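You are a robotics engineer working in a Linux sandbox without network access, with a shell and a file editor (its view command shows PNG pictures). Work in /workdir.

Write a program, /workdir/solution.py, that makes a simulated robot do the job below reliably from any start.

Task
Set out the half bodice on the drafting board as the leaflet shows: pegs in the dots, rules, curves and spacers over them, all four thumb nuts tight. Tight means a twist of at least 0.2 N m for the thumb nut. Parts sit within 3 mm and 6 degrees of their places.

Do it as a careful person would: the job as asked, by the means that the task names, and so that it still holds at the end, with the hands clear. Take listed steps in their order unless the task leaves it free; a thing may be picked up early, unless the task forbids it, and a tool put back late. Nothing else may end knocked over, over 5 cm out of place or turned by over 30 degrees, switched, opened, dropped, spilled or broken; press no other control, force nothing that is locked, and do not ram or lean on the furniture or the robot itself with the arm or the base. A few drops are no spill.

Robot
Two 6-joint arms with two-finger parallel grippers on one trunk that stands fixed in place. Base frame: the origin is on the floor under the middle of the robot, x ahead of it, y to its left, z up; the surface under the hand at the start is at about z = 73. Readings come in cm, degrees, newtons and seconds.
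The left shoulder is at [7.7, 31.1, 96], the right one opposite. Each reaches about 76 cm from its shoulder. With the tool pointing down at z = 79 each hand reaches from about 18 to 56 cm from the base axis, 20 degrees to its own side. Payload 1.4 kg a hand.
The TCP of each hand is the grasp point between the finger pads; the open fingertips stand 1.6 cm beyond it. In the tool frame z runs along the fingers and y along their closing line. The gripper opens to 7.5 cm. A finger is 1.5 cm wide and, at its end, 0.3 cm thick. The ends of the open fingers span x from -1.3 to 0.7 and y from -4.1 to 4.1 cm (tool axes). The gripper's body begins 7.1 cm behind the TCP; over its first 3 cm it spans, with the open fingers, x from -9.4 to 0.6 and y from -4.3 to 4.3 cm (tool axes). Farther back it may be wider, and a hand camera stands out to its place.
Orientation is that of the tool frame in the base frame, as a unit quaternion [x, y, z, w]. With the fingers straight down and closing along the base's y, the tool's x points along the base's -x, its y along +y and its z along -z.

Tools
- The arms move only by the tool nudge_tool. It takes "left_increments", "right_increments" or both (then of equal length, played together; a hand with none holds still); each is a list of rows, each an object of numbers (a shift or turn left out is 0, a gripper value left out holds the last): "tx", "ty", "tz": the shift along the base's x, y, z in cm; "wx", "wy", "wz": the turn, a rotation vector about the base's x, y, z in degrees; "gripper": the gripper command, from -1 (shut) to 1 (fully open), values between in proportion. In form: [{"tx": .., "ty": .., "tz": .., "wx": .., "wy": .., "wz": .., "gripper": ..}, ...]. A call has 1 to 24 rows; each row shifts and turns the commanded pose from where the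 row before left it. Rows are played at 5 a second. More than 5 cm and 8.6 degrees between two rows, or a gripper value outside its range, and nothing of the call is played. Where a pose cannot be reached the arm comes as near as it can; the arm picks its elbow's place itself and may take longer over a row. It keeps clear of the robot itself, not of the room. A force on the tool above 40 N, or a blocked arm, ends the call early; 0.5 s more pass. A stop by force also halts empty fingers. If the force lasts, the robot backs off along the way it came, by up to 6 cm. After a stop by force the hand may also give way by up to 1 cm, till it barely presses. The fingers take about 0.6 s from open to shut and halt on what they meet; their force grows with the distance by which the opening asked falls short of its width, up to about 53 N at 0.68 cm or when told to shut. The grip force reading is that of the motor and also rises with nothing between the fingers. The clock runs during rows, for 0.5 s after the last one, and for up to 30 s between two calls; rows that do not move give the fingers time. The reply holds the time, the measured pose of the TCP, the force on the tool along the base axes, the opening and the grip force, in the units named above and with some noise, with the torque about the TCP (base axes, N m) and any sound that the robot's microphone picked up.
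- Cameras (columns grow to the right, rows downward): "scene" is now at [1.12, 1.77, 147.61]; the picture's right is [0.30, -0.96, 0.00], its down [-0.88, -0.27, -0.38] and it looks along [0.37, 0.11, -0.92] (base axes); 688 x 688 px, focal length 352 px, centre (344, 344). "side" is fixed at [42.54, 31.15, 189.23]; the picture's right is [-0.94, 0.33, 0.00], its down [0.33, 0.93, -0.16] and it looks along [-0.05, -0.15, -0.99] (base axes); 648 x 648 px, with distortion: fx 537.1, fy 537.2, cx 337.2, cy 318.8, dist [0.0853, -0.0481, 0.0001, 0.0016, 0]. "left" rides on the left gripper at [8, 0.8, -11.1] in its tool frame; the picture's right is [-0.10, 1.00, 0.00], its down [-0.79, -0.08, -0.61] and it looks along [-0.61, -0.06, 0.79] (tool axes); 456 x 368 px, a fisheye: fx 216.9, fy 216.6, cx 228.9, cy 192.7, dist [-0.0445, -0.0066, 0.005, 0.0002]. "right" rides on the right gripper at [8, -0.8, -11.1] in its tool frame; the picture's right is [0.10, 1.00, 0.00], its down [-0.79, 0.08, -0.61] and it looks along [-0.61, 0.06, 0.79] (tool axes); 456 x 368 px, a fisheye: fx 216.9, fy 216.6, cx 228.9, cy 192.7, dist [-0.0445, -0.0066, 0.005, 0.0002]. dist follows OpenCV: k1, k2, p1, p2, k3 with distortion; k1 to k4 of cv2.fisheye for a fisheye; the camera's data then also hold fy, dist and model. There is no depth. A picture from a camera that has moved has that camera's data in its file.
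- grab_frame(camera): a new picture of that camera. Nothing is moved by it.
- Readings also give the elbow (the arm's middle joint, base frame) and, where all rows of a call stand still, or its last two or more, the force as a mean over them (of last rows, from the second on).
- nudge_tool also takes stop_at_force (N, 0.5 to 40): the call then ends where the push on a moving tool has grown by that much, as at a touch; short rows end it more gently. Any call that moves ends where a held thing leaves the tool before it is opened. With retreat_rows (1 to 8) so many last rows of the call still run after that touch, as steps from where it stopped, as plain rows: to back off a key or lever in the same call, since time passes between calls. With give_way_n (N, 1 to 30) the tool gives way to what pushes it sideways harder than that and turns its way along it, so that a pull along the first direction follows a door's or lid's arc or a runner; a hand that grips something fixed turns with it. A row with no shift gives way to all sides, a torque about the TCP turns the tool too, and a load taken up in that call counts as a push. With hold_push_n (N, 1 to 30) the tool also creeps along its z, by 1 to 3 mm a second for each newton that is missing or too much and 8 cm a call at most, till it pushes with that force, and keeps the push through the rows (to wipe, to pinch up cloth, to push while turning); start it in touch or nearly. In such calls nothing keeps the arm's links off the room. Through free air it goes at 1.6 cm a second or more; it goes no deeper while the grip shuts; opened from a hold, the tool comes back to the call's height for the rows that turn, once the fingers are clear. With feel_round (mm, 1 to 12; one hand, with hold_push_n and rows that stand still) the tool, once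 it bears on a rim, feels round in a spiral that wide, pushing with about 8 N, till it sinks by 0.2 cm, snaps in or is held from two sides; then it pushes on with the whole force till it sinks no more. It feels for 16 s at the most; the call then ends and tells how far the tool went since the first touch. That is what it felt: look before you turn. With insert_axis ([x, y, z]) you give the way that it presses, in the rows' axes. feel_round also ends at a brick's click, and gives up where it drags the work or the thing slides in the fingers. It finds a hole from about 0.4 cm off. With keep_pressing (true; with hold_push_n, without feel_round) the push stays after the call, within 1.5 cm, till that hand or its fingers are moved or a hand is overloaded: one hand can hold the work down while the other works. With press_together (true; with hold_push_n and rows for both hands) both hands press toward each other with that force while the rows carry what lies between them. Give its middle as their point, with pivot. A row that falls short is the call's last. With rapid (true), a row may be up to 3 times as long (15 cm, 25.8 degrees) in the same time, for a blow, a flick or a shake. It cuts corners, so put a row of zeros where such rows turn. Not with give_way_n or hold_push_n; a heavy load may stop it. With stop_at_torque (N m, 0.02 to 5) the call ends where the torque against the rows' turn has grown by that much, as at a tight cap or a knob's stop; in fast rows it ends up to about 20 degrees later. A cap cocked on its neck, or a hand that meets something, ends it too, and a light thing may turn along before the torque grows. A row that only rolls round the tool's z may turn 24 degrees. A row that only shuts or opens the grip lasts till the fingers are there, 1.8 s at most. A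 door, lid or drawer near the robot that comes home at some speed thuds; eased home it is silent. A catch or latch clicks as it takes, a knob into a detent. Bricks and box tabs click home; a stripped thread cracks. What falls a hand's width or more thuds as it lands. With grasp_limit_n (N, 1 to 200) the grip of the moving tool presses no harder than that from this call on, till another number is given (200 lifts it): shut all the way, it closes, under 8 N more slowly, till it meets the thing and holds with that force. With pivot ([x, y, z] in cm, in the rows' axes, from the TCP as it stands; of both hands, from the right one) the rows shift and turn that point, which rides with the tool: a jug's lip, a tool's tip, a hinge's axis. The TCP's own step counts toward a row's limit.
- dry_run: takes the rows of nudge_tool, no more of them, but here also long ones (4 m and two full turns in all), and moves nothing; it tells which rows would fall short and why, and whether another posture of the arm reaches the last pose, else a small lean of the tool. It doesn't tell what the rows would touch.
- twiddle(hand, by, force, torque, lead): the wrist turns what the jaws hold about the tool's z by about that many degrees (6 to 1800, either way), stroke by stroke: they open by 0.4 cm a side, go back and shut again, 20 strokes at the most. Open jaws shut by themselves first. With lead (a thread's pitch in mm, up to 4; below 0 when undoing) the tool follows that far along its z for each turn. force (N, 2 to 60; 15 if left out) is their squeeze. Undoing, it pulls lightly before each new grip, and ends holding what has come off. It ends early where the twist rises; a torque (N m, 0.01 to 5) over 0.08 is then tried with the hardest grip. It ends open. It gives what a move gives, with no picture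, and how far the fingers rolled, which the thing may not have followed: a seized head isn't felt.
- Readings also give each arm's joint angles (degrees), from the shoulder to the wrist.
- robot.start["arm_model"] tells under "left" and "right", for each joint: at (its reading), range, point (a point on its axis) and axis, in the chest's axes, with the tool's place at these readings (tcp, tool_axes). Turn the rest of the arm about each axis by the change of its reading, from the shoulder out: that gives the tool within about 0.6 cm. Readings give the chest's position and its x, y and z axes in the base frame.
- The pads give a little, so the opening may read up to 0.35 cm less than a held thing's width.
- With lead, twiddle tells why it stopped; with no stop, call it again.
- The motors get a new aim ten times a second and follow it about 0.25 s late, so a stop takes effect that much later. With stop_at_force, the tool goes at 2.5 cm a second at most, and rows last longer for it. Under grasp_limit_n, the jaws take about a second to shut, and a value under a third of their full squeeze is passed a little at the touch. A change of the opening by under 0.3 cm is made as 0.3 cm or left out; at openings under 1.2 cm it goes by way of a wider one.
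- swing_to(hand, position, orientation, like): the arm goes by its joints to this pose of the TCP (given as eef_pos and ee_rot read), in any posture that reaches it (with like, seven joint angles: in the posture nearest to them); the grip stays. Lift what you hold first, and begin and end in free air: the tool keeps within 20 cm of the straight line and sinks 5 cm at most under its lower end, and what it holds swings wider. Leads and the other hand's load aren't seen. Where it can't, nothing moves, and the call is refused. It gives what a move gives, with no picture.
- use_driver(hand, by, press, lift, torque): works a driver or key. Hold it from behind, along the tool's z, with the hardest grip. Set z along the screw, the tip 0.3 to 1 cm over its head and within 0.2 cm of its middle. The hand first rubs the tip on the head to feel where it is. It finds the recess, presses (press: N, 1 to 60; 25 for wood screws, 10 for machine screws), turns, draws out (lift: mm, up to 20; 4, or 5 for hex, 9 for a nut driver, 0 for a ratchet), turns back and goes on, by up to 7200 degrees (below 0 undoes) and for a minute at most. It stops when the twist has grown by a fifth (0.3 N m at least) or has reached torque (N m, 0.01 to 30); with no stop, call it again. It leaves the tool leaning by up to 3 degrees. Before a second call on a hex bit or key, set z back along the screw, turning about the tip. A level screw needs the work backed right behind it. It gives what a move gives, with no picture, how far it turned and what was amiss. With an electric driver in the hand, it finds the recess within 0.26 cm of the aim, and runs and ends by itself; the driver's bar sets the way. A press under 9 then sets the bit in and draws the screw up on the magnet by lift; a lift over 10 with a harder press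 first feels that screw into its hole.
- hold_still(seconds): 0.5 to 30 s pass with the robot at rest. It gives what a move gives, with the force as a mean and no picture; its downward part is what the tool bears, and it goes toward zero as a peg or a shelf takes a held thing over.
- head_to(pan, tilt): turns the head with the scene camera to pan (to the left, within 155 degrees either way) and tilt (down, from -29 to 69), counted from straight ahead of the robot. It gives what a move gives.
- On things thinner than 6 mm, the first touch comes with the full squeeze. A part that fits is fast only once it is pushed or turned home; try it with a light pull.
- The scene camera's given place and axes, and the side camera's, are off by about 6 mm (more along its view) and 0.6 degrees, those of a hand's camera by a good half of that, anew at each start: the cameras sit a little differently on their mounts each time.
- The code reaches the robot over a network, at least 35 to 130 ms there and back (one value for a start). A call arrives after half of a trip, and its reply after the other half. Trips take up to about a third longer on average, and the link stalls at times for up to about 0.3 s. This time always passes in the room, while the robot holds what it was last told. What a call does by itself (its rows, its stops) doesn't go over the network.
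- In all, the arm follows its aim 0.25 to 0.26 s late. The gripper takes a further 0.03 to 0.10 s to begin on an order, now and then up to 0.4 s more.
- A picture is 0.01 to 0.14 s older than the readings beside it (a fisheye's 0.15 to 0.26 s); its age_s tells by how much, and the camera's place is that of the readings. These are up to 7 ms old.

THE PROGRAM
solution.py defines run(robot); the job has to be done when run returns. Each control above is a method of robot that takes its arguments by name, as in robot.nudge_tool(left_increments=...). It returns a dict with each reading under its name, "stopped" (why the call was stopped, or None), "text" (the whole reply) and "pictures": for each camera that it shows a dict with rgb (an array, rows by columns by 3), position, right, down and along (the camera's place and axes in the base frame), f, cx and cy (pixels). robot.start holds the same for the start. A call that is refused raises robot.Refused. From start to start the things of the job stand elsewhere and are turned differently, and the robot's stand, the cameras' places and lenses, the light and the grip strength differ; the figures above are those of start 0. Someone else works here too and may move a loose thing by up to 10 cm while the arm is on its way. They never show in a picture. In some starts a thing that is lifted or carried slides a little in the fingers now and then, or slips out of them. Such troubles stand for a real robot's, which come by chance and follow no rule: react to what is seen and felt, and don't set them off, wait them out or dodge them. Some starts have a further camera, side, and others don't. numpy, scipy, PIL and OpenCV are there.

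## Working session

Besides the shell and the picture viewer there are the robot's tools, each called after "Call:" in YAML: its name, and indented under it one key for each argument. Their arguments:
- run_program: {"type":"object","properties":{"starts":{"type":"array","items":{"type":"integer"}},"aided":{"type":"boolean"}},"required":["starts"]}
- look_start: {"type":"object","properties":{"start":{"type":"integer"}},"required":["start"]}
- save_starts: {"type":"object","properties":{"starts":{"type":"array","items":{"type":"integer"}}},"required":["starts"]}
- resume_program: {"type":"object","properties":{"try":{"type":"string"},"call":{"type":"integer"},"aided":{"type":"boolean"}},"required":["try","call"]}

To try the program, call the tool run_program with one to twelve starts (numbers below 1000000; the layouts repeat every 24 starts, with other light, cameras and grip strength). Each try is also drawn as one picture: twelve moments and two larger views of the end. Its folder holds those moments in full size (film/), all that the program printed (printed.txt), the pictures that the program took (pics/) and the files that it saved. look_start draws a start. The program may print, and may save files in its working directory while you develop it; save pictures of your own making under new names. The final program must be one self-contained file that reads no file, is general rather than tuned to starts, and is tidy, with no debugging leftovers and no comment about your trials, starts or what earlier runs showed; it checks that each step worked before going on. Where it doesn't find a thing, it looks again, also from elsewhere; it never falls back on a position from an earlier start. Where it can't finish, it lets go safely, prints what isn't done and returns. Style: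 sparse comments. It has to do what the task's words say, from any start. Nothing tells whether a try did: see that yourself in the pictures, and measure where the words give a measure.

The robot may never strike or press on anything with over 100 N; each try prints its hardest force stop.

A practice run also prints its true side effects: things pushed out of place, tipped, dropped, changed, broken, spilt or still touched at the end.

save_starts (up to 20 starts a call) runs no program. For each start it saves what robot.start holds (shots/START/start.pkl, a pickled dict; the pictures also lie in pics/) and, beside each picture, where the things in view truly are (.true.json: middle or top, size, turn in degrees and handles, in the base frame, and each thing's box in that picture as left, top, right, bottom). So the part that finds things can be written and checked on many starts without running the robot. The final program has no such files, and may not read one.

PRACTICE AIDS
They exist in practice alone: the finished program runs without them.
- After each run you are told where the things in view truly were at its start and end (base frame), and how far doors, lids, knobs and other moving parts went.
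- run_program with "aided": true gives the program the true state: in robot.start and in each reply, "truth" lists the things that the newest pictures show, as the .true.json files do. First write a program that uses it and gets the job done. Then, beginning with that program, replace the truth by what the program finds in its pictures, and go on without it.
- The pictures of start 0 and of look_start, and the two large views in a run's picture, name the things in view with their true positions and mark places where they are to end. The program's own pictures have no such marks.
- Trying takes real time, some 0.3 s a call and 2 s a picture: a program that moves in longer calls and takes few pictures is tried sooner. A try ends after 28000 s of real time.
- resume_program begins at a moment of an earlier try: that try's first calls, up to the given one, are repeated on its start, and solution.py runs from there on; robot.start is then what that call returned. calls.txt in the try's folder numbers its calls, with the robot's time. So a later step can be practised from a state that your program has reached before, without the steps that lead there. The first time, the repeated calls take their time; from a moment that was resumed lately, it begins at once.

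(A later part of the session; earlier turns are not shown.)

```bash
cd /workdir; cat src/a_geom.py src/b_kin.py src/c_parts.py
```

```text
import cv2
import numpy as np
from scipy.optimize import least_squares
from scipy.spatial.transform import Rotation

rad, deg, norm, inv = np.radians, np.degrees, np.linalg.norm, np.linalg.inv
UP = np.array([0.0, 0.0, 1.0])


class Trouble(Exception):
    """A step did not work out."""


# ---------------------------------------------------------------- geometry (cm, radians)

def rot(v):
    return Rotation.from_rotvec(v).as_matrix()


def rotvec(R):
    return Rotation.from_matrix(R).as_rotvec()


def about(axis, angle):
    """Rotation matrices about x, y or z (0, 1, 2) for an array of angles."""
    angle = np.asarray(angle, float)
    R = np.zeros(angle.shape + (3, 3))
    i, j = (axis + 1) % 3, (axis + 2) % 3
    R[..., axis, axis] = 1
    R[..., i, i] = R[..., j, j] = np.cos(angle)
    R[..., j, i] = np.sin(angle)
    R[..., i, j] = -np.sin(angle)
    return R


def pose(R=np.eye(3), p=(0, 0, 0)):
    T = np.zeros(np.broadcast_shapes(np.shape(R)[:-2], np.shape(p)[:-1]) + (4, 4))
    T[..., :3, :3], T[..., :3, 3], T[..., 3, 3] = R, p, 1
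    return T


def vec(*parts):
    return np.stack(np.broadcast_arrays(*parts), -1).astype(float)


def flat(x, y, z, yaw):
    return pose(about(2, yaw), vec(x, y, z))


def shift(p):
    return pose(p=np.asarray(p, float))


def lift(z):
    return shift(vec(0, 0, z))


def apply(T, X):
    origin = T[:3, 3] if T.ndim == 2 else T[..., None, :3, 3]
    return np.asarray(X, float) @ np.swapaxes(T[..., :3, :3], -1, -2) + origin


def move(R, v):
    return np.einsum("...ij,...j->...i", R, np.asarray(v, float))


def yaw_of(T):
    return np.arctan2(T[..., 1, 0], T[..., 0, 0])


def lean_of(T):
    return np.arccos(np.clip(T[2, 2], -1, 1))


def levelled(T, z):
    return flat(T[0, 3], T[1, 3], z, yaw_of(T))


def wrap(a):
    return (a + np.pi) % (2 * np.pi) - np.pi


def unit(v):
    return v / (norm(v, axis=-1, keepdims=True) + 1e-12)


def between(A, B, t):
    w = rotvec(B[:3, :3] @ A[:3, :3].T)
    return pose(rot(np.outer(t, w)) @ A[:3, :3], A[:3, 3] + np.outer(t, B[:3, 3] - A[:3, 3]))


def eased(n):
    t = np.arange(1, n + 1) / n
    return t * t * (3 - 2 * t)


def pointing(yaw, tilt=0.0):
    """Tool orientation with level jaws, the fingers leaning away from the camera by tilt."""
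    return about(2, yaw) @ about(1, np.pi - np.asarray(tilt))


def resample(points, step):
    """Evenly spaced points along a polyline, and its direction at each."""
    points = np.asarray(points, float)
    s = np.r_[0, np.cumsum(norm(np.diff(points, axis=0), axis=1))]
    n = max(1, round(s[-1] / step))
    at = (np.arange(n) + 0.5) * s[-1] / n

    def point(t):
        return np.stack([np.interp(t, s, c) for c in points.T], -1)

    return point(at), unit(point(at + 0.05) - point(at - 0.05))


def ring(centre, radius, n):
    a = (np.arange(n) + 0.5) * 2 * np.pi / n
    return centre + radius * vec(np.cos(a), np.sin(a), 0), vec(-np.sin(a), np.cos(a), 0)


def joined(pairs):
    return [np.concatenate(column) for column in zip(*pairs)]


def box(half_x, half_y):
    return vec(half_x * np.array([-1, 1, 1, -1, -1]), half_y * np.array([-1, -1, 1, 1, -1]), 0)


# ---------------------------------------------------------------- the robot's build
# Joints: heading, shoulder, elbow, wrist pitch, wrist roll, spin.

SHOULDER, UPPER, FORE, WRIST, HAND = np.array(
    [[2.0, 0, 0], [0, 0, 26.4], [-6.0, 0, 24.5], [0, 0, 7.4], [4.46, 0, 16.6]])
LOW, HIGH = rad([-125, -50, 32, -83, -65, -114]), rad([125, 108, 162, 85, 65, 114])
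BACKLASH = rad([0.175, 0.08, 0.03, 0.07, 0.09, 0.09])
FRICTION = rad([0.37, 1.1, 0.65, 0.6, 0.6, 0.55]) + BACKLASH
PLATE_X, PLATE_Y, PLATE_Z = 16.4, 41.5, (84.0, 86.2)
TIP_FRONT, TIP_BACK, TIP_Z = 0.65, -0.6, 1.6
# A finger's sections: z, the x of its back edge, its thickness.
FINGER = [(1.6, -0.6, 0.25), (1.0, -1.1, 0.33), (0.3, -1.8, 0.42), (-0.5, -2.5, 0.53), (-1.3, -3.3, 0.65),
          (-2.5, -4.4, 1.2), (-4.2, -6.0, 2.0), (-6.0, -9.4, 3.0)]


def chain(q):
    """Joint axes, joint places and tool pose, from the foot of the arm."""
    R1 = about(2, q[..., 0])
    R2, R3, R4 = (R1 @ about(1, q[..., 1:k].sum(-1)) for k in (2, 3, 4))
    R5 = R4 @ about(0, q[..., 4])
    R6 = R5 @ about(2, q[..., 5])
    p2 = move(R1, SHOULDER)
    p3 = p2 + move(R2, UPPER)
    p4 = p3 + move(R3, FORE)
    p5 = p4 + move(R4, WRIST)
    axes = np.stack([R1[..., 2], R1[..., 1], R1[..., 1], R1[..., 1], R4[..., 0], R5[..., 2]], -2)
    return axes, np.stack([0 * p2, p2, p3, p4, p5, p5], -2), pose(R6, p5 + move(R6, HAND))


def jacobian(q, points):
    """How points given in the tool's frame move with each joint: points x 3 x 6."""
    axes, places, T = chain(q)
    return np.swapaxes(np.cross(axes, apply(T, points)[:, None] - places), 1, 2)


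def unchain(T):
    R = T[..., :3, :3]
    w = T[..., :3, 3] - move(R, HAND)
    heading = np.arctan2(w[..., 1], w[..., 0])
    L = about(2, -heading) @ R
    roll = -np.arcsin(np.clip(L[..., 1, 2], -1, 1))
    pitch = np.arctan2(L[..., 0, 2], L[..., 2, 2]) % (2 * np.pi)
    spin = np.arctan2(L[..., 1, 0], L[..., 1, 1])
    x = np.hypot(w[..., 0], w[..., 1]) - SHOULDER[0] - WRIST[2] * np.sin(pitch)
    z = w[..., 2] - WRIST[2] * np.cos(pitch)
    a, b = norm(UPPER), norm(FORE)
    bend = np.arccos(np.clip((x * x + z * z - a * a - b * b) / (2 * a * b), -1, 1))
    shoulder = np.arctan2(x, z) - np.arctan2(b * np.sin(bend), a + b * np.cos(bend))
    elbow = bend - np.arctan2(FORE[0], FORE[2])
    return np.stack([heading, shoulder, elbow, pitch - shoulder - elbow, roll, spin], -1)


def slack(q):
    """Degrees left to the nearest joint limit."""
    return deg(np.minimum(q - LOW, HIGH - q).min(-1))


def finger_points(opening, sections=FINGER, sides=(-1, 1)):
    return np.array([(x, side * (opening / 2 + y), z) for z, back, thick in sections for side in sides
                     for y in (0, thick) for x in np.linspace(TIP_FRONT, back, 3 if z > -1 else 5)])


def grid(*axes):
    return np.stack(np.meshgrid(*axes, indexing="ij"), -1).reshape(-1, len(axes)).astype(float)


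HOUSING = grid(np.linspace(-9.4, 0.6, 5), np.linspace(-4.5, 4.5, 4), (-7.1, -10))
CAMERA = grid((-1.5, 1.5), (-1.5, 1.5), (0, 3)) @ about(1, rad(142.3)).T + (8, 0, -11.1)
BODY = np.vstack([HOUSING, CAMERA, grid((-8, -1), (-3.5, 3.5), (-16, -24)), vec((6, 3.5, 1), 0, (-13, -13.5, -14))])


# ---------------------------------------------------------------- the kit
# The pattern is drafted in inches: u from the nape to the waist, v from the centre line outward.

TABLE, TOP, THICK = 73.0, 75.2, 0.8
BOARD = box(23.5, 15.0)
RACK = box(10.0, 1.6)
RACK_TOP = 75.0
PEG_LENGTH, PEG_IN_RACK, PEG_DEPTH = 4.6, 73.5, 1.5
GOLD, WOOD = 72, 42
# How far each hue may stray downward and upward.
HUE_GAPS = {4: (45, 20), 31: (18, 14), WOOD: (25, 20), 52: (14, 16), GOLD: (24, 30), 76: (17, 35), 170: (50, 32),
            214: (32, 26), 251: (26, 32), 300: (32, 42)}


def spot(u, v):
    return vec((np.asarray(u) - 8) * 2.54, (4.75 - np.asarray(v)) * 2.54, 0)


DOTS = dict(neck=spot(3, 0), chest=spot(9, 0), shoulder=spot(1, 7.5), mid=spot(5, 7.5), arm=spot(9, 7.5))
STUDS = dict(nape=spot(0, 3.5), under=spot(9, 9.5), side=spot(16, 8.5), waist=spot(16, 0))
STUD_HEIGHT = dict(nape=3.6, under=3.6, side=2.8, waist=2.8)
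PINS = {**DOTS, **STUDS}
QUARTER = np.linspace(0, np.pi / 2, 40)
NECKLINE = spot(3 * np.cos(QUARTER), 3.5 * np.sin(QUARTER))
ARMHOLE = spot(5 + 4 * np.sin(QUARTER), 9.5 - 2 * np.cos(QUARTER))


def drawn_lines():
    strokes = [((0, 0), (16, 0)), ((0, 0), (0, 7.5)), ((0, 7.5), (5, 7.5)), ((7, 7.5), (9, 7.5)), ((9, 0), (9, 9)),
               ((9, 9.5), (16, 8.5)), ((16, 0), (16, 8.5)), ((0.25, 4.5), (1, 7.5))]
    X, D = joined([resample([spot(*a), spot(*b)], 0.5) for a, b in strokes])
    clear = norm(X[:, None] - list(PINS.values()), axis=2).min(1) > 1.1
    return X[clear], D[clear]


LINES = drawn_lines()
DOT_RIMS = joined([ring(dot, 0.75, 14) for dot in DOTS.values()])
BOARD_RIM = resample(BOARD, 0.8)


class Slab:
    """A flat part: a band of even width along a spine, with holes. Its origin is the middle of its underside."""

    def __init__(self, hue, spine, holes, width, corner, height=THICK):
        self.hue, self.width, self.height = hue, width, height
        self.round = len(spine) == 1
        self.spine, ways = (np.array(spine), vec([1], 0, 0)) if self.round else resample(spine, 0.5)
        self.home = self.spine.mean(0)
        self.spine, self.holes = self.spine - self.home, np.array(holes) - self.home
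        self.headings = np.arctan2(ways[:, 1], ways[:, 0])
        r, c = width / 2, width / 2 - corner
        arc = corner * vec(np.sin(QUARTER), -np.cos(QUARTER), 0) + (c, -c, 0)
        cap = np.vstack([arc, arc[::-1] * (1, -1, 1)])
        side = r * np.cross(ways, UP)
        loop = np.vstack([self.spine + side, apply(flat(*self.holes[-1], self.headings[-1]), cap),
                          (self.spine - side)[::-1], apply(flat(*self.holes[0], self.headings[0] + np.pi), cap)])
        self.outline, self.ways = resample(np.vstack([loop, loop[:1]]), 0.2 if self.round else 0.35)
        straight = not self.round and np.ptp(self.headings) < 0.01
        self.reversible = straight and len(holes) > 1 and norm(self.holes + self.holes[::-1]) < 0.1
        self.lopsided = straight and not self.reversible
        self.core = np.vstack([self.spine, self.holes]) + UP * height / 2

    def silhouette(self, eye):
        """The outline as seen from eye: where a wall shows, its lower edge."""
        wall = np.sum((eye - self.outline) * np.cross(self.ways, UP), 1) > 0
        return self.outline + np.outer(~wall, UP) * self.height, self.ways

    def hole_rims(self):
        X, D = joined([ring(hole + UP * self.height, 0.46, 12) for hole in self.holes])
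        return X, -D


class Peg:
    hue, width, height, round, lopsided = GOLD, 0.8, PEG_LENGTH, True, False
    core = vec(0, 0, np.linspace(0.2, 4.4, 9))
    outline = ring(0, 0.4, 8)[0]
    holes = np.zeros((1, 3))

    @staticmethod
    def silhouette(eye):
        near = unit(eye * (1, 1, 0))
        right = np.cross(UP, near)
        z = np.outer(np.linspace(0.7, 3.9, 14), UP)
        a = np.linspace(-0.9, 0.9, 5)[:, None]
        out, way = np.cos(a) * near + np.sin(a) * right, np.cos(a) * right - np.sin(a) * near
        return joined([(z + 0.4 * right, 0 * z + UP), (z - 0.4 * right, 0 * z - UP),
                       (PEG_LENGTH * UP - 0.25 * out, -way), (0.25 * out, way)])


def rule(hue, *pins):
    return Slab(hue, [PINS[pins[0]], PINS[pins[-1]]], [PINS[p] for p in pins], 2.6, 0.5), pins


def curve(hue, line, *pins):
    return Slab(hue, line, [PINS[p] for p in pins], 2.4, 1.2), pins


PARTS = dict(green=rule(170, "under", "side"), red=rule(31, "shoulder", "mid", "arm"),
             blue=rule(251, "neck", "chest", "waist"), orange=rule(52, "waist", "side"),
             yellow=rule(76, "chest", "arm", "under"), purple=curve(300, NECKLINE, "neck", "nape"),
             pink=curve(4, ARMHOLE, "mid", "under"), teal=rule(214, "nape", "shoulder"))
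PEG = Peg()
SPACER = Slab(None, [0 * UP], [0 * UP], 2.2, 1.1)
NUT = Slab(GOLD, [0 * UP], [0 * UP], 3.0, 1.5, 1.0)


class Place:
    """Where something is to end, and the mouths where it meets its pins or its hole, in the board's frame."""

    def __init__(self, name, shape, pins, level):
        self.name, self.shape = name, shape
        self.pose = shift((PINS[pins[0]] if shape.round else shape.home) + level * UP)
        tops = [0 if shape is PEG else STUD_HEIGHT.get(pin, PEG_LENGTH - PEG_DEPTH) for pin in pins]
        self.mouths = np.array([PINS[pin] for pin in pins]) + np.outer(tops, UP)


def layer(level, *names):
    return [Place(f"the {name} part", *PARTS[name], level * THICK) for name in names]


def on_pins(what, shape, **levels):
    return [Place(f"the {what} at the {pin} point", shape, [pin], level * THICK) for pin, level in levels.items()]


STEPS = (on_pins("peg", PEG, **dict.fromkeys(DOTS, -PEG_DEPTH / THICK)) + layer(0, "green", "red", "blue")
         + on_pins("spacer", SPACER, nape=0, shoulder=1, mid=1) + layer(1, "orange", "yellow", "purple")
         + layer(2, "pink", "teal") + on_pins("thumb nut", NUT, waist=2, side=2, nape=3, under=3))
```

```bash
cd /workdir; cat src/d_pic.py
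```

```text
# ---------------------------------------------------------------- seeing

class Picture:
    def __init__(self, data):
        self.rgb = data["rgb"].astype(np.float32)
        self.balance(self.rgb.reshape(-1, 3))
        self.f = np.array([data["f"], data.get("fy", data["f"])])
        self.c = np.array([data["cx"], data["cy"]])
        self.fisheye = np.array(data["dist"]) if data.get("model") == "fisheye" else None
        axes = Rotation.from_matrix(np.c_[data["right"], data["down"], data["along"]]).as_matrix()
        self.place = pose(axes, data["position"])
        self.open = np.zeros(self.grey.shape, np.uint8)
        self.open[4:-4, 4:-4] = 1
        if self.fisheye is not None:
            v, u = np.indices(self.grey.shape)
            self.open[np.hypot(u - self.c[0], v - self.c[1]) > 1.02 * self.f[0]] = 0

    def balance(self, samples):
        """Take out the colour cast, given pixels that are mostly grey."""
        lit = samples[(samples.mean(1) > 30) & (samples.max(1) < 250)]
        if len(lit):
            self.rgb = self.rgb / np.median(lit / lit.mean(1, keepdims=True), 0)
        self.grey = self.rgb.mean(2)

    def bend(self, t):
        k, s = self.fisheye, t * t
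        return 1 + s * (k[0] + s * (k[1] + s * (k[2] + s * k[3])))

    def project(self, X):
        if self.fisheye is None:
            return X[..., :2] / np.maximum(X[..., 2:], 1.0) * self.f + self.c
        r = np.hypot(X[..., 0], X[..., 1]) + 1e-9
        t = np.minimum(np.arctan2(r, X[..., 2]), 1.5)
        return X[..., :2] * (t * self.bend(t) / r)[..., None] * self.f + self.c

    def pixel(self, X):
        return self.project(apply(inv(self.place), X))

    @staticmethod
    def sample(image, uv):
        uv = np.atleast_2d(uv).astype(np.float32)
        return cv2.remap(image, uv.reshape(len(uv), -1, 2), None, cv2.INTER_LINEAR).reshape(uv.shape[:-1] + image.shape[2:])

    def span(self, length, z):
        """About how many pixels a length at height z covers."""
        return int(length * self.f[0] / (self.place[2, 3] - z)) | 1

    def shows(self, X):
        return self.sample(self.open, self.pixel(X)) > 0

    def hide_hull(self, X, grow=3):
        hull = cv2.convexHull(np.rint(self.pixel(X)).astype(np.int32))
        cv2.fillConvexPoly(self.open, hull, 0)
        cv2.polylines(self.open, [hull], True, 0, 2 * grow)

    def colour(self, hue, pure=False):
        """How much of this hue each pixel holds; greys give 0. With pure, shading and neighbouring hues are left out."""
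        if hue is None:
            return 60 / (self.rgb.max(2) + 15)
        a, b = self.rgb @ np.float32([0.707, -0.707, 0]), self.rgb @ np.float32([0.408, 0.408, -0.816])
        c, s = float(np.cos(rad(hue))), float(np.sin(rad(hue)))
        along, across = a * c + b * s, b * c - a * s
        if not pure:
            return np.maximum(along - 0.7 * np.abs(across), 0)
        below, above = (float(np.tan(rad(gap))) for gap in HUE_GAPS[hue])
        return np.maximum(along - np.maximum(across / above, -across / below), 0) / (self.grey + 15)

    def patches(self, hue, size):
        """Near 1 where this hue is at its strongest within size pixels, 0 where it is missing."""
        amount = self.colour(hue, True)
        return amount / (cv2.dilate(cv2.blur(amount, (3, 3)), np.ones((size, size))) + 0.04)

    def dark_marks(self, size):
        closed = cv2.morphologyEx(self.grey, cv2.MORPH_CLOSE, np.ones((size, size)))
        return (closed - self.grey) / (closed + 20)

    def contrast(self):
        level = np.log(self.grey + 20)
        return np.clip(level - cv2.GaussianBlur(level, (0, 0), 3), -0.15, 0.15)

    def search(self, layers, z, area, yaws, step=0.3):
        """Slide weighted point patterns over the plane at height z. Gives the best score and pose at each place."""
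        half = int(max(norm(X[:, :2], axis=1).max() for _, X, _ in layers) / step) + 2
        xs, ys = (np.arange(lo - half * step, hi + half * step, step) for lo, hi in area)
        uv = self.pixel(vec(xs[:, None], ys, z))
        seen = self.sample(self.open, uv)
        view = np.dstack([cv2.GaussianBlur(self.sample(image, uv) * seen, (0, 0), 0.7) for image, _, _ in layers])
        best = None
        for yaw in yaws:
            pattern = np.zeros((2 * half + 1, 2 * half + 1, len(layers)), np.float32)
            for k, (_, X, weights) in enumerate(layers):
                i, j = np.rint(X @ about(2, yaw)[:2].T / step + half).astype(int).T
                np.add.at(pattern, (i, j, k), weights)
            score = cv2.matchTemplate(view, pattern, cv2.TM_CCORR)
            if best is None:
                best, turn = score, np.full(score.shape, yaw)
            turn[score > best] = yaw
            best = np.maximum(best, score)
        peaks = np.argwhere(best == cv2.dilate(best, np.ones((7, 7))))
        peaks = sorted(map(tuple, peaks), key=lambda p: -best[p])[:12]
        return [(best[i, j], flat(xs[i + half], ys[j + half], z, turn[i, j])) for i, j in peaks]

    def trace(self, image, T, X, D, reach, least, ridge=False, own=None):
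        """Look across an outline for where image falls outward, for a dark line, or for any change in a colour image.

        With own, only places count where that falls outward too.
        """
        P = apply(T, X)
        keep = self.shows(P)
        if not keep.any():
            return X[keep], X[keep, :2], X[keep, :2], np.zeros(0, bool)
        X, D, P = X[keep], D[keep], P[keep]
        uv = self.pixel(P)
        t = unit(self.pixel(P + 0.01 * D @ T[:3, :3].T) - uv)
        n = t[:, ::-1] * (-1, 1)
        s = np.arange(-reach - 3, reach + 3.01, 0.25)
        m = len(s) - 24

        def across(values):
            profile = sum(self.sample(values, (uv + k * t)[:, None] + s[:, None] * n[:, None]) for k in (-1, 0, 1)) / 3
            return lambda k: profile[:, 12 + k:12 + k + m]

        at = across(image)
        if ridge:
            high, low = np.minimum(at(-10), at(10)), (at(-2) + at(0) + at(2)) / 3
            score = at(-8) + at(8) - at(-2) - at(2)
        elif image.ndim == 3:
            high, low = norm(at(-6) - at(6), axis=2), 0
            score = norm(at(-3) + at(-1) - at(1) - at(3), axis=2)
        else:
            high, low = at(-6), at(6)
            score = at(-4) + at(-2) - at(2) - at(4)
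        good = high - low > least[0] + least[1] * np.maximum(high, low)
        if own is not None:
            at = across(own)
            good &= at(-8) > 1.3 * at(8) + 0.03
        good[:, 1:-1] &= (score[:, 1:-1] >= score[:, :-2]) & (score[:, 1:-1] >= score[:, 2:])
        good[:, [0, -1]] = False
        i, j = np.arange(len(X)), np.argmax(good * score / (1 + (s[12:-12] / reach) ** 2), 1).clip(1, m - 2)
        a, b, c = score[i, j - 1], score[i, j], score[i, j + 1]
        off = s[12 + j] + 0.25 * np.clip((a - c) / (2 * (a - 2 * b + c) - 1e-6), -0.5, 0.5)
        return X, uv + off[:, None] * n, n, good[i, j]

    def fit(self, start, frame, doubt, edges, reaches):
        """Move a model from start till its edges lie on the picture's.

        doubt: how far it may turn about and shift along the axes of frame. Gives the pose, the share of the
        visible edge points that agree, their number, and the doubt that is left.
        """
        T, total, prior = start, np.zeros(6), 1 / np.square(doubt)
        H = np.diag(prior)
        for reach in reaches:
            X, U, n, found = joined(edges(T, reach))
            if found.sum() < 6:
                return start, 0.0, 0, np.array(doubt)
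            for _ in range(3):
                P = apply(T, X)
                uv = self.pixel(P)
                r = np.sum((uv - U) * n, 1)
                G = np.stack([np.sum((self.pixel(P + 1e-3 * e) - uv) * n, 1) * 1e3 for e in frame[:3, :3].T], 1)
                J = np.c_[np.cross(apply(inv(frame), P), G), G]
                w = found / (1 + (r / (0.4 * reach)) ** 2) ** 2 / (0.45 * reach) ** 2
                H = J.T @ (J * w[:, None]) + np.diag(prior)
                total -= np.linalg.solve(H, J.T @ (w * r) + prior * total)
                T = frame @ pose(rot(total[:3]), total[3:]) @ inv(frame) @ start
        agree = found & (np.abs(r) < 0.8)
        return T, agree.mean(), int(agree.sum()), np.sqrt(np.diag(inv(H)))

    def fit_board(self, start, frame, doubt, reaches):
        white = self.rgb.min(2)

        def edges(T, reach):
            eye = apply(inv(T), self.place[:3, 3])
            X, D = BOARD_RIM
            sheer = np.sum((eye - X) * np.cross(D, UP), 1) < 0
            return [self.trace(white, T, *LINES, reach, (4, 0.1), ridge=True),
                    self.trace(white, T, DOT_RIMS[0], -DOT_RIMS[1], min(reach, 3), (8, 0.25)),
                    self.trace(white, T, X[sheer], D[sheer], reach, (4, 0.1))]

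        return self.fit(start, frame, doubt, edges, reaches)

    def fit_part(self, shape, start, frame, doubt, reaches, floor=0):
        own = self.colour(shape.hue, True)

        def edges(T, reach):
            X, D = shape.silhouette(apply(inv(T), self.place[:3, 3]))
            shown = apply(T, X)[:, 2] > floor
            X, D = X[shown], D[shown]
            if reach > 3:
                return [self.trace(own, T, X, D, reach, (0.04, 0.25))]
            holes = [] if shape is PEG else [self.trace(self.rgb, T, *shape.hole_rims(), reach, (12, 0))]
            return [self.trace(self.rgb, T, X, D, reach, (10, 0), own=own)] + holes

        return self.fit(start, frame, doubt, edges, reaches)

    def find_board(self, yaws):
        X, D = BOARD_RIM
        out = 0.6 * np.cross(D, UP)
        marks = np.vstack([LINES[0], np.repeat(list(PINS.values()), 8, 0)])
        layers = [(self.dark_marks(7), marks, 3 / len(marks)),
                  (4 * self.contrast(), np.vstack([X - out, X + out]), np.repeat([1, -1], len(X)) / len(X))]
        return self.search(layers, TOP, ((18, 58), (-20, 50)), yaws)[0][1]

    def aim_at_board(self, board):
        """Turn the camera by a few degrees so that the board's lines fall on dark lines of the picture."""
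        dark = (self.dark_marks(7) > 0.2) & (cv2.dilate(self.grey, np.ones((5, 5))) > 90) & (self.open > 0)
        nearness = np.exp(-cv2.distanceTransform((~dark).astype(np.uint8), cv2.DIST_L2, 3) ** 2 / 18)
        turns = rot(rad(grid(np.arange(-9, 9.1, 0.75), np.arange(-9, 9.1, 0.75), np.arange(-6, 7, 2))))
        P = apply(inv(self.place) @ board, LINES[0][::2])
        score = self.sample(nearness, self.project(P @ turns)).sum(1)
        self.place = self.place @ pose(turns[score.argmax()])

    def fingertip(self, tool, opening, side):
        """The pixel of a finger's front corner, where it stands against something bright."""
        tip, root = self.pixel(apply(tool, [fingertip(opening, side), (0.2, side * (opening / 2 + 0.3), -1.3)]))
        way = unit(tip - root)
        along, across = np.arange(-22, 14, 0.25), np.arange(-14, 14, 0.25)
        uv = tip + along[:, None, None] * way + across[:, None] * way[::-1] * (-1, 1)
        patch = self.sample(self.grey, uv)
        dark, bright = np.percentile(patch[:24], 10), np.median(patch[-60:])
        labels = cv2.connectedComponents((patch < (dark + bright) / 2).astype(np.uint8))[1]
        finger = labels == np.bincount(labels[:8].ravel(), labels[:8].ravel() > 0).argmax()
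        end = np.flatnonzero(finger.any(1))[-1]
        if bright < 1.8 * dark or not 30 < end < len(along) - 4 or finger[end - 6].sum() > 28:
            return None
        return uv[end, 0] + (np.nonzero(finger[end - 8:end + 1])[1].mean() * (uv[0, 1] - uv[0, 0]))


def fingertip(opening, side):
    return vec(0.62, side * (opening / 2 + 0.1), 1.55)
```

```bash
cd /workdir; cat src/e_arm.py
```

```text
# ---------------------------------------------------------------- moving

# What the readings miss: joint offsets, sag under gravity, the foot's lean and place, the camera's mount.
USUAL_ERRORS = np.r_[np.zeros(6), 0.006, 0.018, 0.14, np.zeros(11)]
DOWN, SHOULDER_STIFFNESS = np.eye(6)[1], 8000
ERROR_SPREAD = np.r_[rad([0.8, 1, 1.2, 3, 1.5, 3]), 0.004, 0.012, 0.07, rad([0.4, 0.7]), 1.5, 1, 0.7, rad([0.35] * 3), 0.3, 0.3, 0.6]


class Arm:
    """One arm: its readings, a calibrated model of where it truly is, and aims that take up its joints' friction."""

    def __init__(self, robot, hand):
        self.robot, self.hand = robot, hand
        start = robot.start
        self.side = 1 if hand == "left" else -1
        self.foot = np.array(start["arm_model"][hand]["point"][0]) * (1, 1, 0) + start["chest position"]
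        self.q = np.zeros(6)
        self.read(start)
        self.aim = self.reading
        self.given_mount = inv(self.reading) @ Picture(start["pictures"][hand]).place
        self.set_errors(USUAL_ERRORS)
        self.bias, self.wrist_lag = np.zeros(6), FRICTION.copy()
        self.parked, self.load, self.gripped = False, None, None

    def read(self, reply):
        h, s = self.hand, -self.side
        self.reply = reply
        self.opening = reply[h + "_gripper_width"]
        self.reading = pose(Rotation.from_quat(reply[h + "_ee_rot"]).as_matrix(), reply[h + "_eef_pos"])
        q = rad((np.array(reply[h + "_joint angles"])[[0, 1, 3, 4, 5, 6]] - (0, 0, 0, 0, 90, 0)) * (s, 1, 1, 1, s, s))
        J = jacobian(q, np.zeros((1, 3)))[0]
        miss = self.reading[:3, 3] - self.foot - chain(q)[2][:3, 3]
        q += J.T @ np.linalg.solve(J @ J.T + 100 * np.eye(3), miss)
        self.q = np.clip(self.q, q - BACKLASH, q + BACKLASH)

    def set_errors(self, x):
        self.errors = x
        self.stand = pose(rot([x[9], x[10], 0]), self.foot + x[11:14])
        self.mount = self.given_mount @ pose(rot(x[14:17]), x[17:20])

    def sag(self, q):
        axes, places, T = chain(q)
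        shoulder, elbow, wrist = (places[..., j, :] for j in (1, 2, 3))
        masses = [(shoulder + elbow) / 2, elbow, wrist, T[..., :3, 3] - 11 * T[..., :3, 2] - 4 * T[..., :3, 0]]
        out = self.errors[:6] + 0 * q
        for j, weights in ((1, (1.0, 0.8, 1.1, 0.9)), (2, (0, 0, 1.1, 0.9)), (3, (0, 0, 0, 0.9))):
            lever = sum(w * (m - places[..., j, :]) for w, m in zip(weights, masses))
            out[..., j] += self.errors[5 + j] * np.sum(np.cross(UP, lever) * axes[..., j, :], -1) / 100
        return out

    def true(self, q):
        return self.stand @ chain(q + self.sag(q))[2]

    def solve(self, T, rounds=3):
        q = exact = unchain(inv(self.stand) @ T)
        for _ in range(rounds):
            q = exact - self.sag(q)
        return q

    @property
    def tool(self):
        return self.true(self.q)

    def calibrate(self, views, board, board_doubt):
        """Fit the errors to views of the board and of the fingertips. Gives the board's pose and how many views agree."""
        Q, seen = np.array([v.q for v in views]), np.array([v.board for v in views])
        tips = [(fingertip(v.opening, side), uv) for v in views for side, uv in v.tips if uv is not None]
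        usual = np.r_[USUAL_ERRORS, board[:2, 3], yaw_of(board)]
        spread = np.r_[ERROR_SPREAD, board_doubt, board_doubt, board_doubt / 80]

        def misses(x):
            self.set_errors(x[:-3])
            D = inv(self.true(Q) @ self.mount) @ flat(x[-3], x[-2], TOP, x[-1]) @ inv(seen)
            at_tips = [(views[0].project(apply(inv(self.mount), X)) - uv) / 0.5 for X, uv in tips]
            return np.concatenate([D[:, :3, 3].ravel() / 0.05, deg(rotvec(D[:, :3, :3])).ravel() / 0.1, *at_tips])

        def costs(z):
            m = misses(usual + z * spread)
            drift = (self.true(Q) - chain(Q)[2])[:, :3, 3].mean(0) - self.foot
            return np.r_[np.sign(m) * 2 * np.sqrt(np.log1p(m * m / 4)), z, drift / 0.5]

        x = usual + spread * least_squares(costs, (np.r_[self.errors, usual[-3:]] - usual) / spread).x
        agree = norm(misses(x)[:3 * len(views)].reshape(-1, 3), axis=1) < 4
        return flat(x[-3], x[-2], TOP, x[-1]), agree.sum()

    def send(self, aims, opening=None, **options):
        """Play joint aims. False if the robot stopped on the way."""
        rows = []
        for A in shift(self.foot) @ chain(np.asarray(aims))[2]:
            step = np.r_[A[:3, 3] - self.aim[:3, 3], deg(rotvec(A[:3, :3] @ self.aim[:3, :3].T))]
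            n = int(max(norm(step[:3]) / 4.9, norm(step[3:]) / 8.5)) + 1
            rows += [dict(zip(("tx", "ty", "tz", "wx", "wy", "wz"), map(float, step / n))) for _ in range(n)]
            self.aim = A
        if opening is not None:
            rows[0]["gripper"] = float(np.clip(opening / 3.75 - 1, -1, 1))
        for k in range(0, len(rows), 24):
            reply = self.robot.nudge_tool(**{self.hand + "_increments": rows[k:k + 24]}, **options)
            if reply["stopped"]:
                break
        self.read(reply)
        if reply["stopped"]:
            self.aim = self.reading
        return not reply["stopped"]

    def follow(self, path, rest=2, free=True, **options):
        """Play joint targets, each aim leading its joint by the friction in the direction it travels."""
        before = at = self.q
        way, aims = np.zeros(6), []
        for q in path:
            moved = np.abs(q - at) > rad(0.06)
            way, at = np.where(moved, np.sign(q - at), way), np.where(moved, q, at)
            aims.append(q + self.bias + way * FRICTION)
            self.q = np.clip(self.q, q - rad(0.7), q + rad(0.7))
        done = self.send(aims + aims[-1:] * rest, **options)
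        if done and rest and free:
            sliding = way * (self.q - before) > rad(0.5)
            self.bias += 0.5 * sliding * np.clip(path[-1] - self.q, -rad(0.8), rad(0.8))
        return done

    def line(self, T, speed=2.0, **options):
        A = self.tool
        span = max(norm(T[:3, 3] - A[:3, 3]), deg(norm(rotvec(T[:3, :3] @ A[:3, :3].T))) / 3) / speed
        return self.follow(self.solve(between(A, T, eased(int(1.5 * span) + 2))), **options)

    def hold(self, rows=2, **options):
        """Stand still with the aims in the middle of the friction."""
        return self.send([self.q + self.bias] * rows, **options)

    def arc_misses(self, q, points, targets):
        """By how much points of the tool's frame would pass their targets if the shoulder alone lowered them."""
        for _ in range(2):
            way = jacobian(q, points)[:, :, 1]
            off = apply(self.true(q), points) - targets
            turn = -off[:, 2:] / way[:, 2:]
            q = q + DOWN * turn.mean()
        return (off + way * turn)[:, :2]

    def wrist_step(self, points, targets):
        """The wrist's turns that mend those misses, how far each moves the points, and how far all together do."""
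        miss = self.arc_misses(self.q, points, targets).ravel()
        J = np.stack([self.arc_misses(self.q + 1e-3 * e, points, targets).ravel() - miss for e in np.eye(6)[3:]], 1) * 1e3
        step = -np.linalg.solve(J.T @ J + np.diag([1, 1, 1 if len(points) > 1 else 1e4]), J.T @ miss)
        return step, norm((J * step).reshape(-1, 2, 3), axis=1).max(0), norm((J @ step).reshape(-1, 2), axis=1).max()

    def trim(self, points, targets, within):
        """Mend the misses by the wrist. A joint sticks under a small step, so it backs off and lands anew till it is right."""
        for _ in range(12):
            step, effects, miss = self.wrist_step(points, targets)
            if miss < within or np.abs(step).max() > rad(2):
                break
            moving = np.r_[0, 0, 0, effects >= min(0.65 * within, effects.max())]
            goal = self.q + moving * np.r_[0, 0, 0, step]
            back, home = goal + self.bias - moving * (FRICTION + rad(2.2)), goal + self.bias + moving * self.wrist_lag
            self.q = self.q - moving * rad(3)
            self.send([back, back, home, home, home])
            self.wrist_lag += 0.3 * moving * np.clip(goal - self.q, -rad(0.5), rad(0.5))

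    def dip(self, point, z, force=4.0):
        """Lower a point of the tool's frame to height z by the shoulder alone, pressing lightly. Gives its height."""
        lever = -jacobian(self.q, [point])[0, 2, 1]
        spare = force * lever / SHOULDER_STIFFNESS
        height = apply(self.tool, point)[2]
        for _ in range(6):
            turn = max(min((height - z) / lever, spare + 0.4 / lever), spare)
            self.follow(self.q + np.outer((0.4, 0.7, 1), DOWN * turn), rest=1, free=False)
            before, height = height, apply(self.tool, point)[2]
            if height < z + 0.15 or height > before - 0.07:
                break
        return height

    def look(self):
        picture = Picture(self.robot.grab_frame(camera=self.hand)["pictures"][self.hand])
        tool = self.tool
        picture.q, picture.opening, picture.place = self.q, self.opening, tool @ self.mount
        picture.whole = picture.open.copy()
        for side in (-1, 1):
            for k in (0, 4, 6):
                picture.hide_hull(apply(tool, finger_points(self.opening, FINGER[k:k + (5 if k == 0 else 3)], [side])), 2)
        picture.hide_hull(apply(tool, np.vstack([HOUSING * (1, 1.3, 1), grid((-8, 0), (-4, 4), (-20,))])))
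        return picture
```

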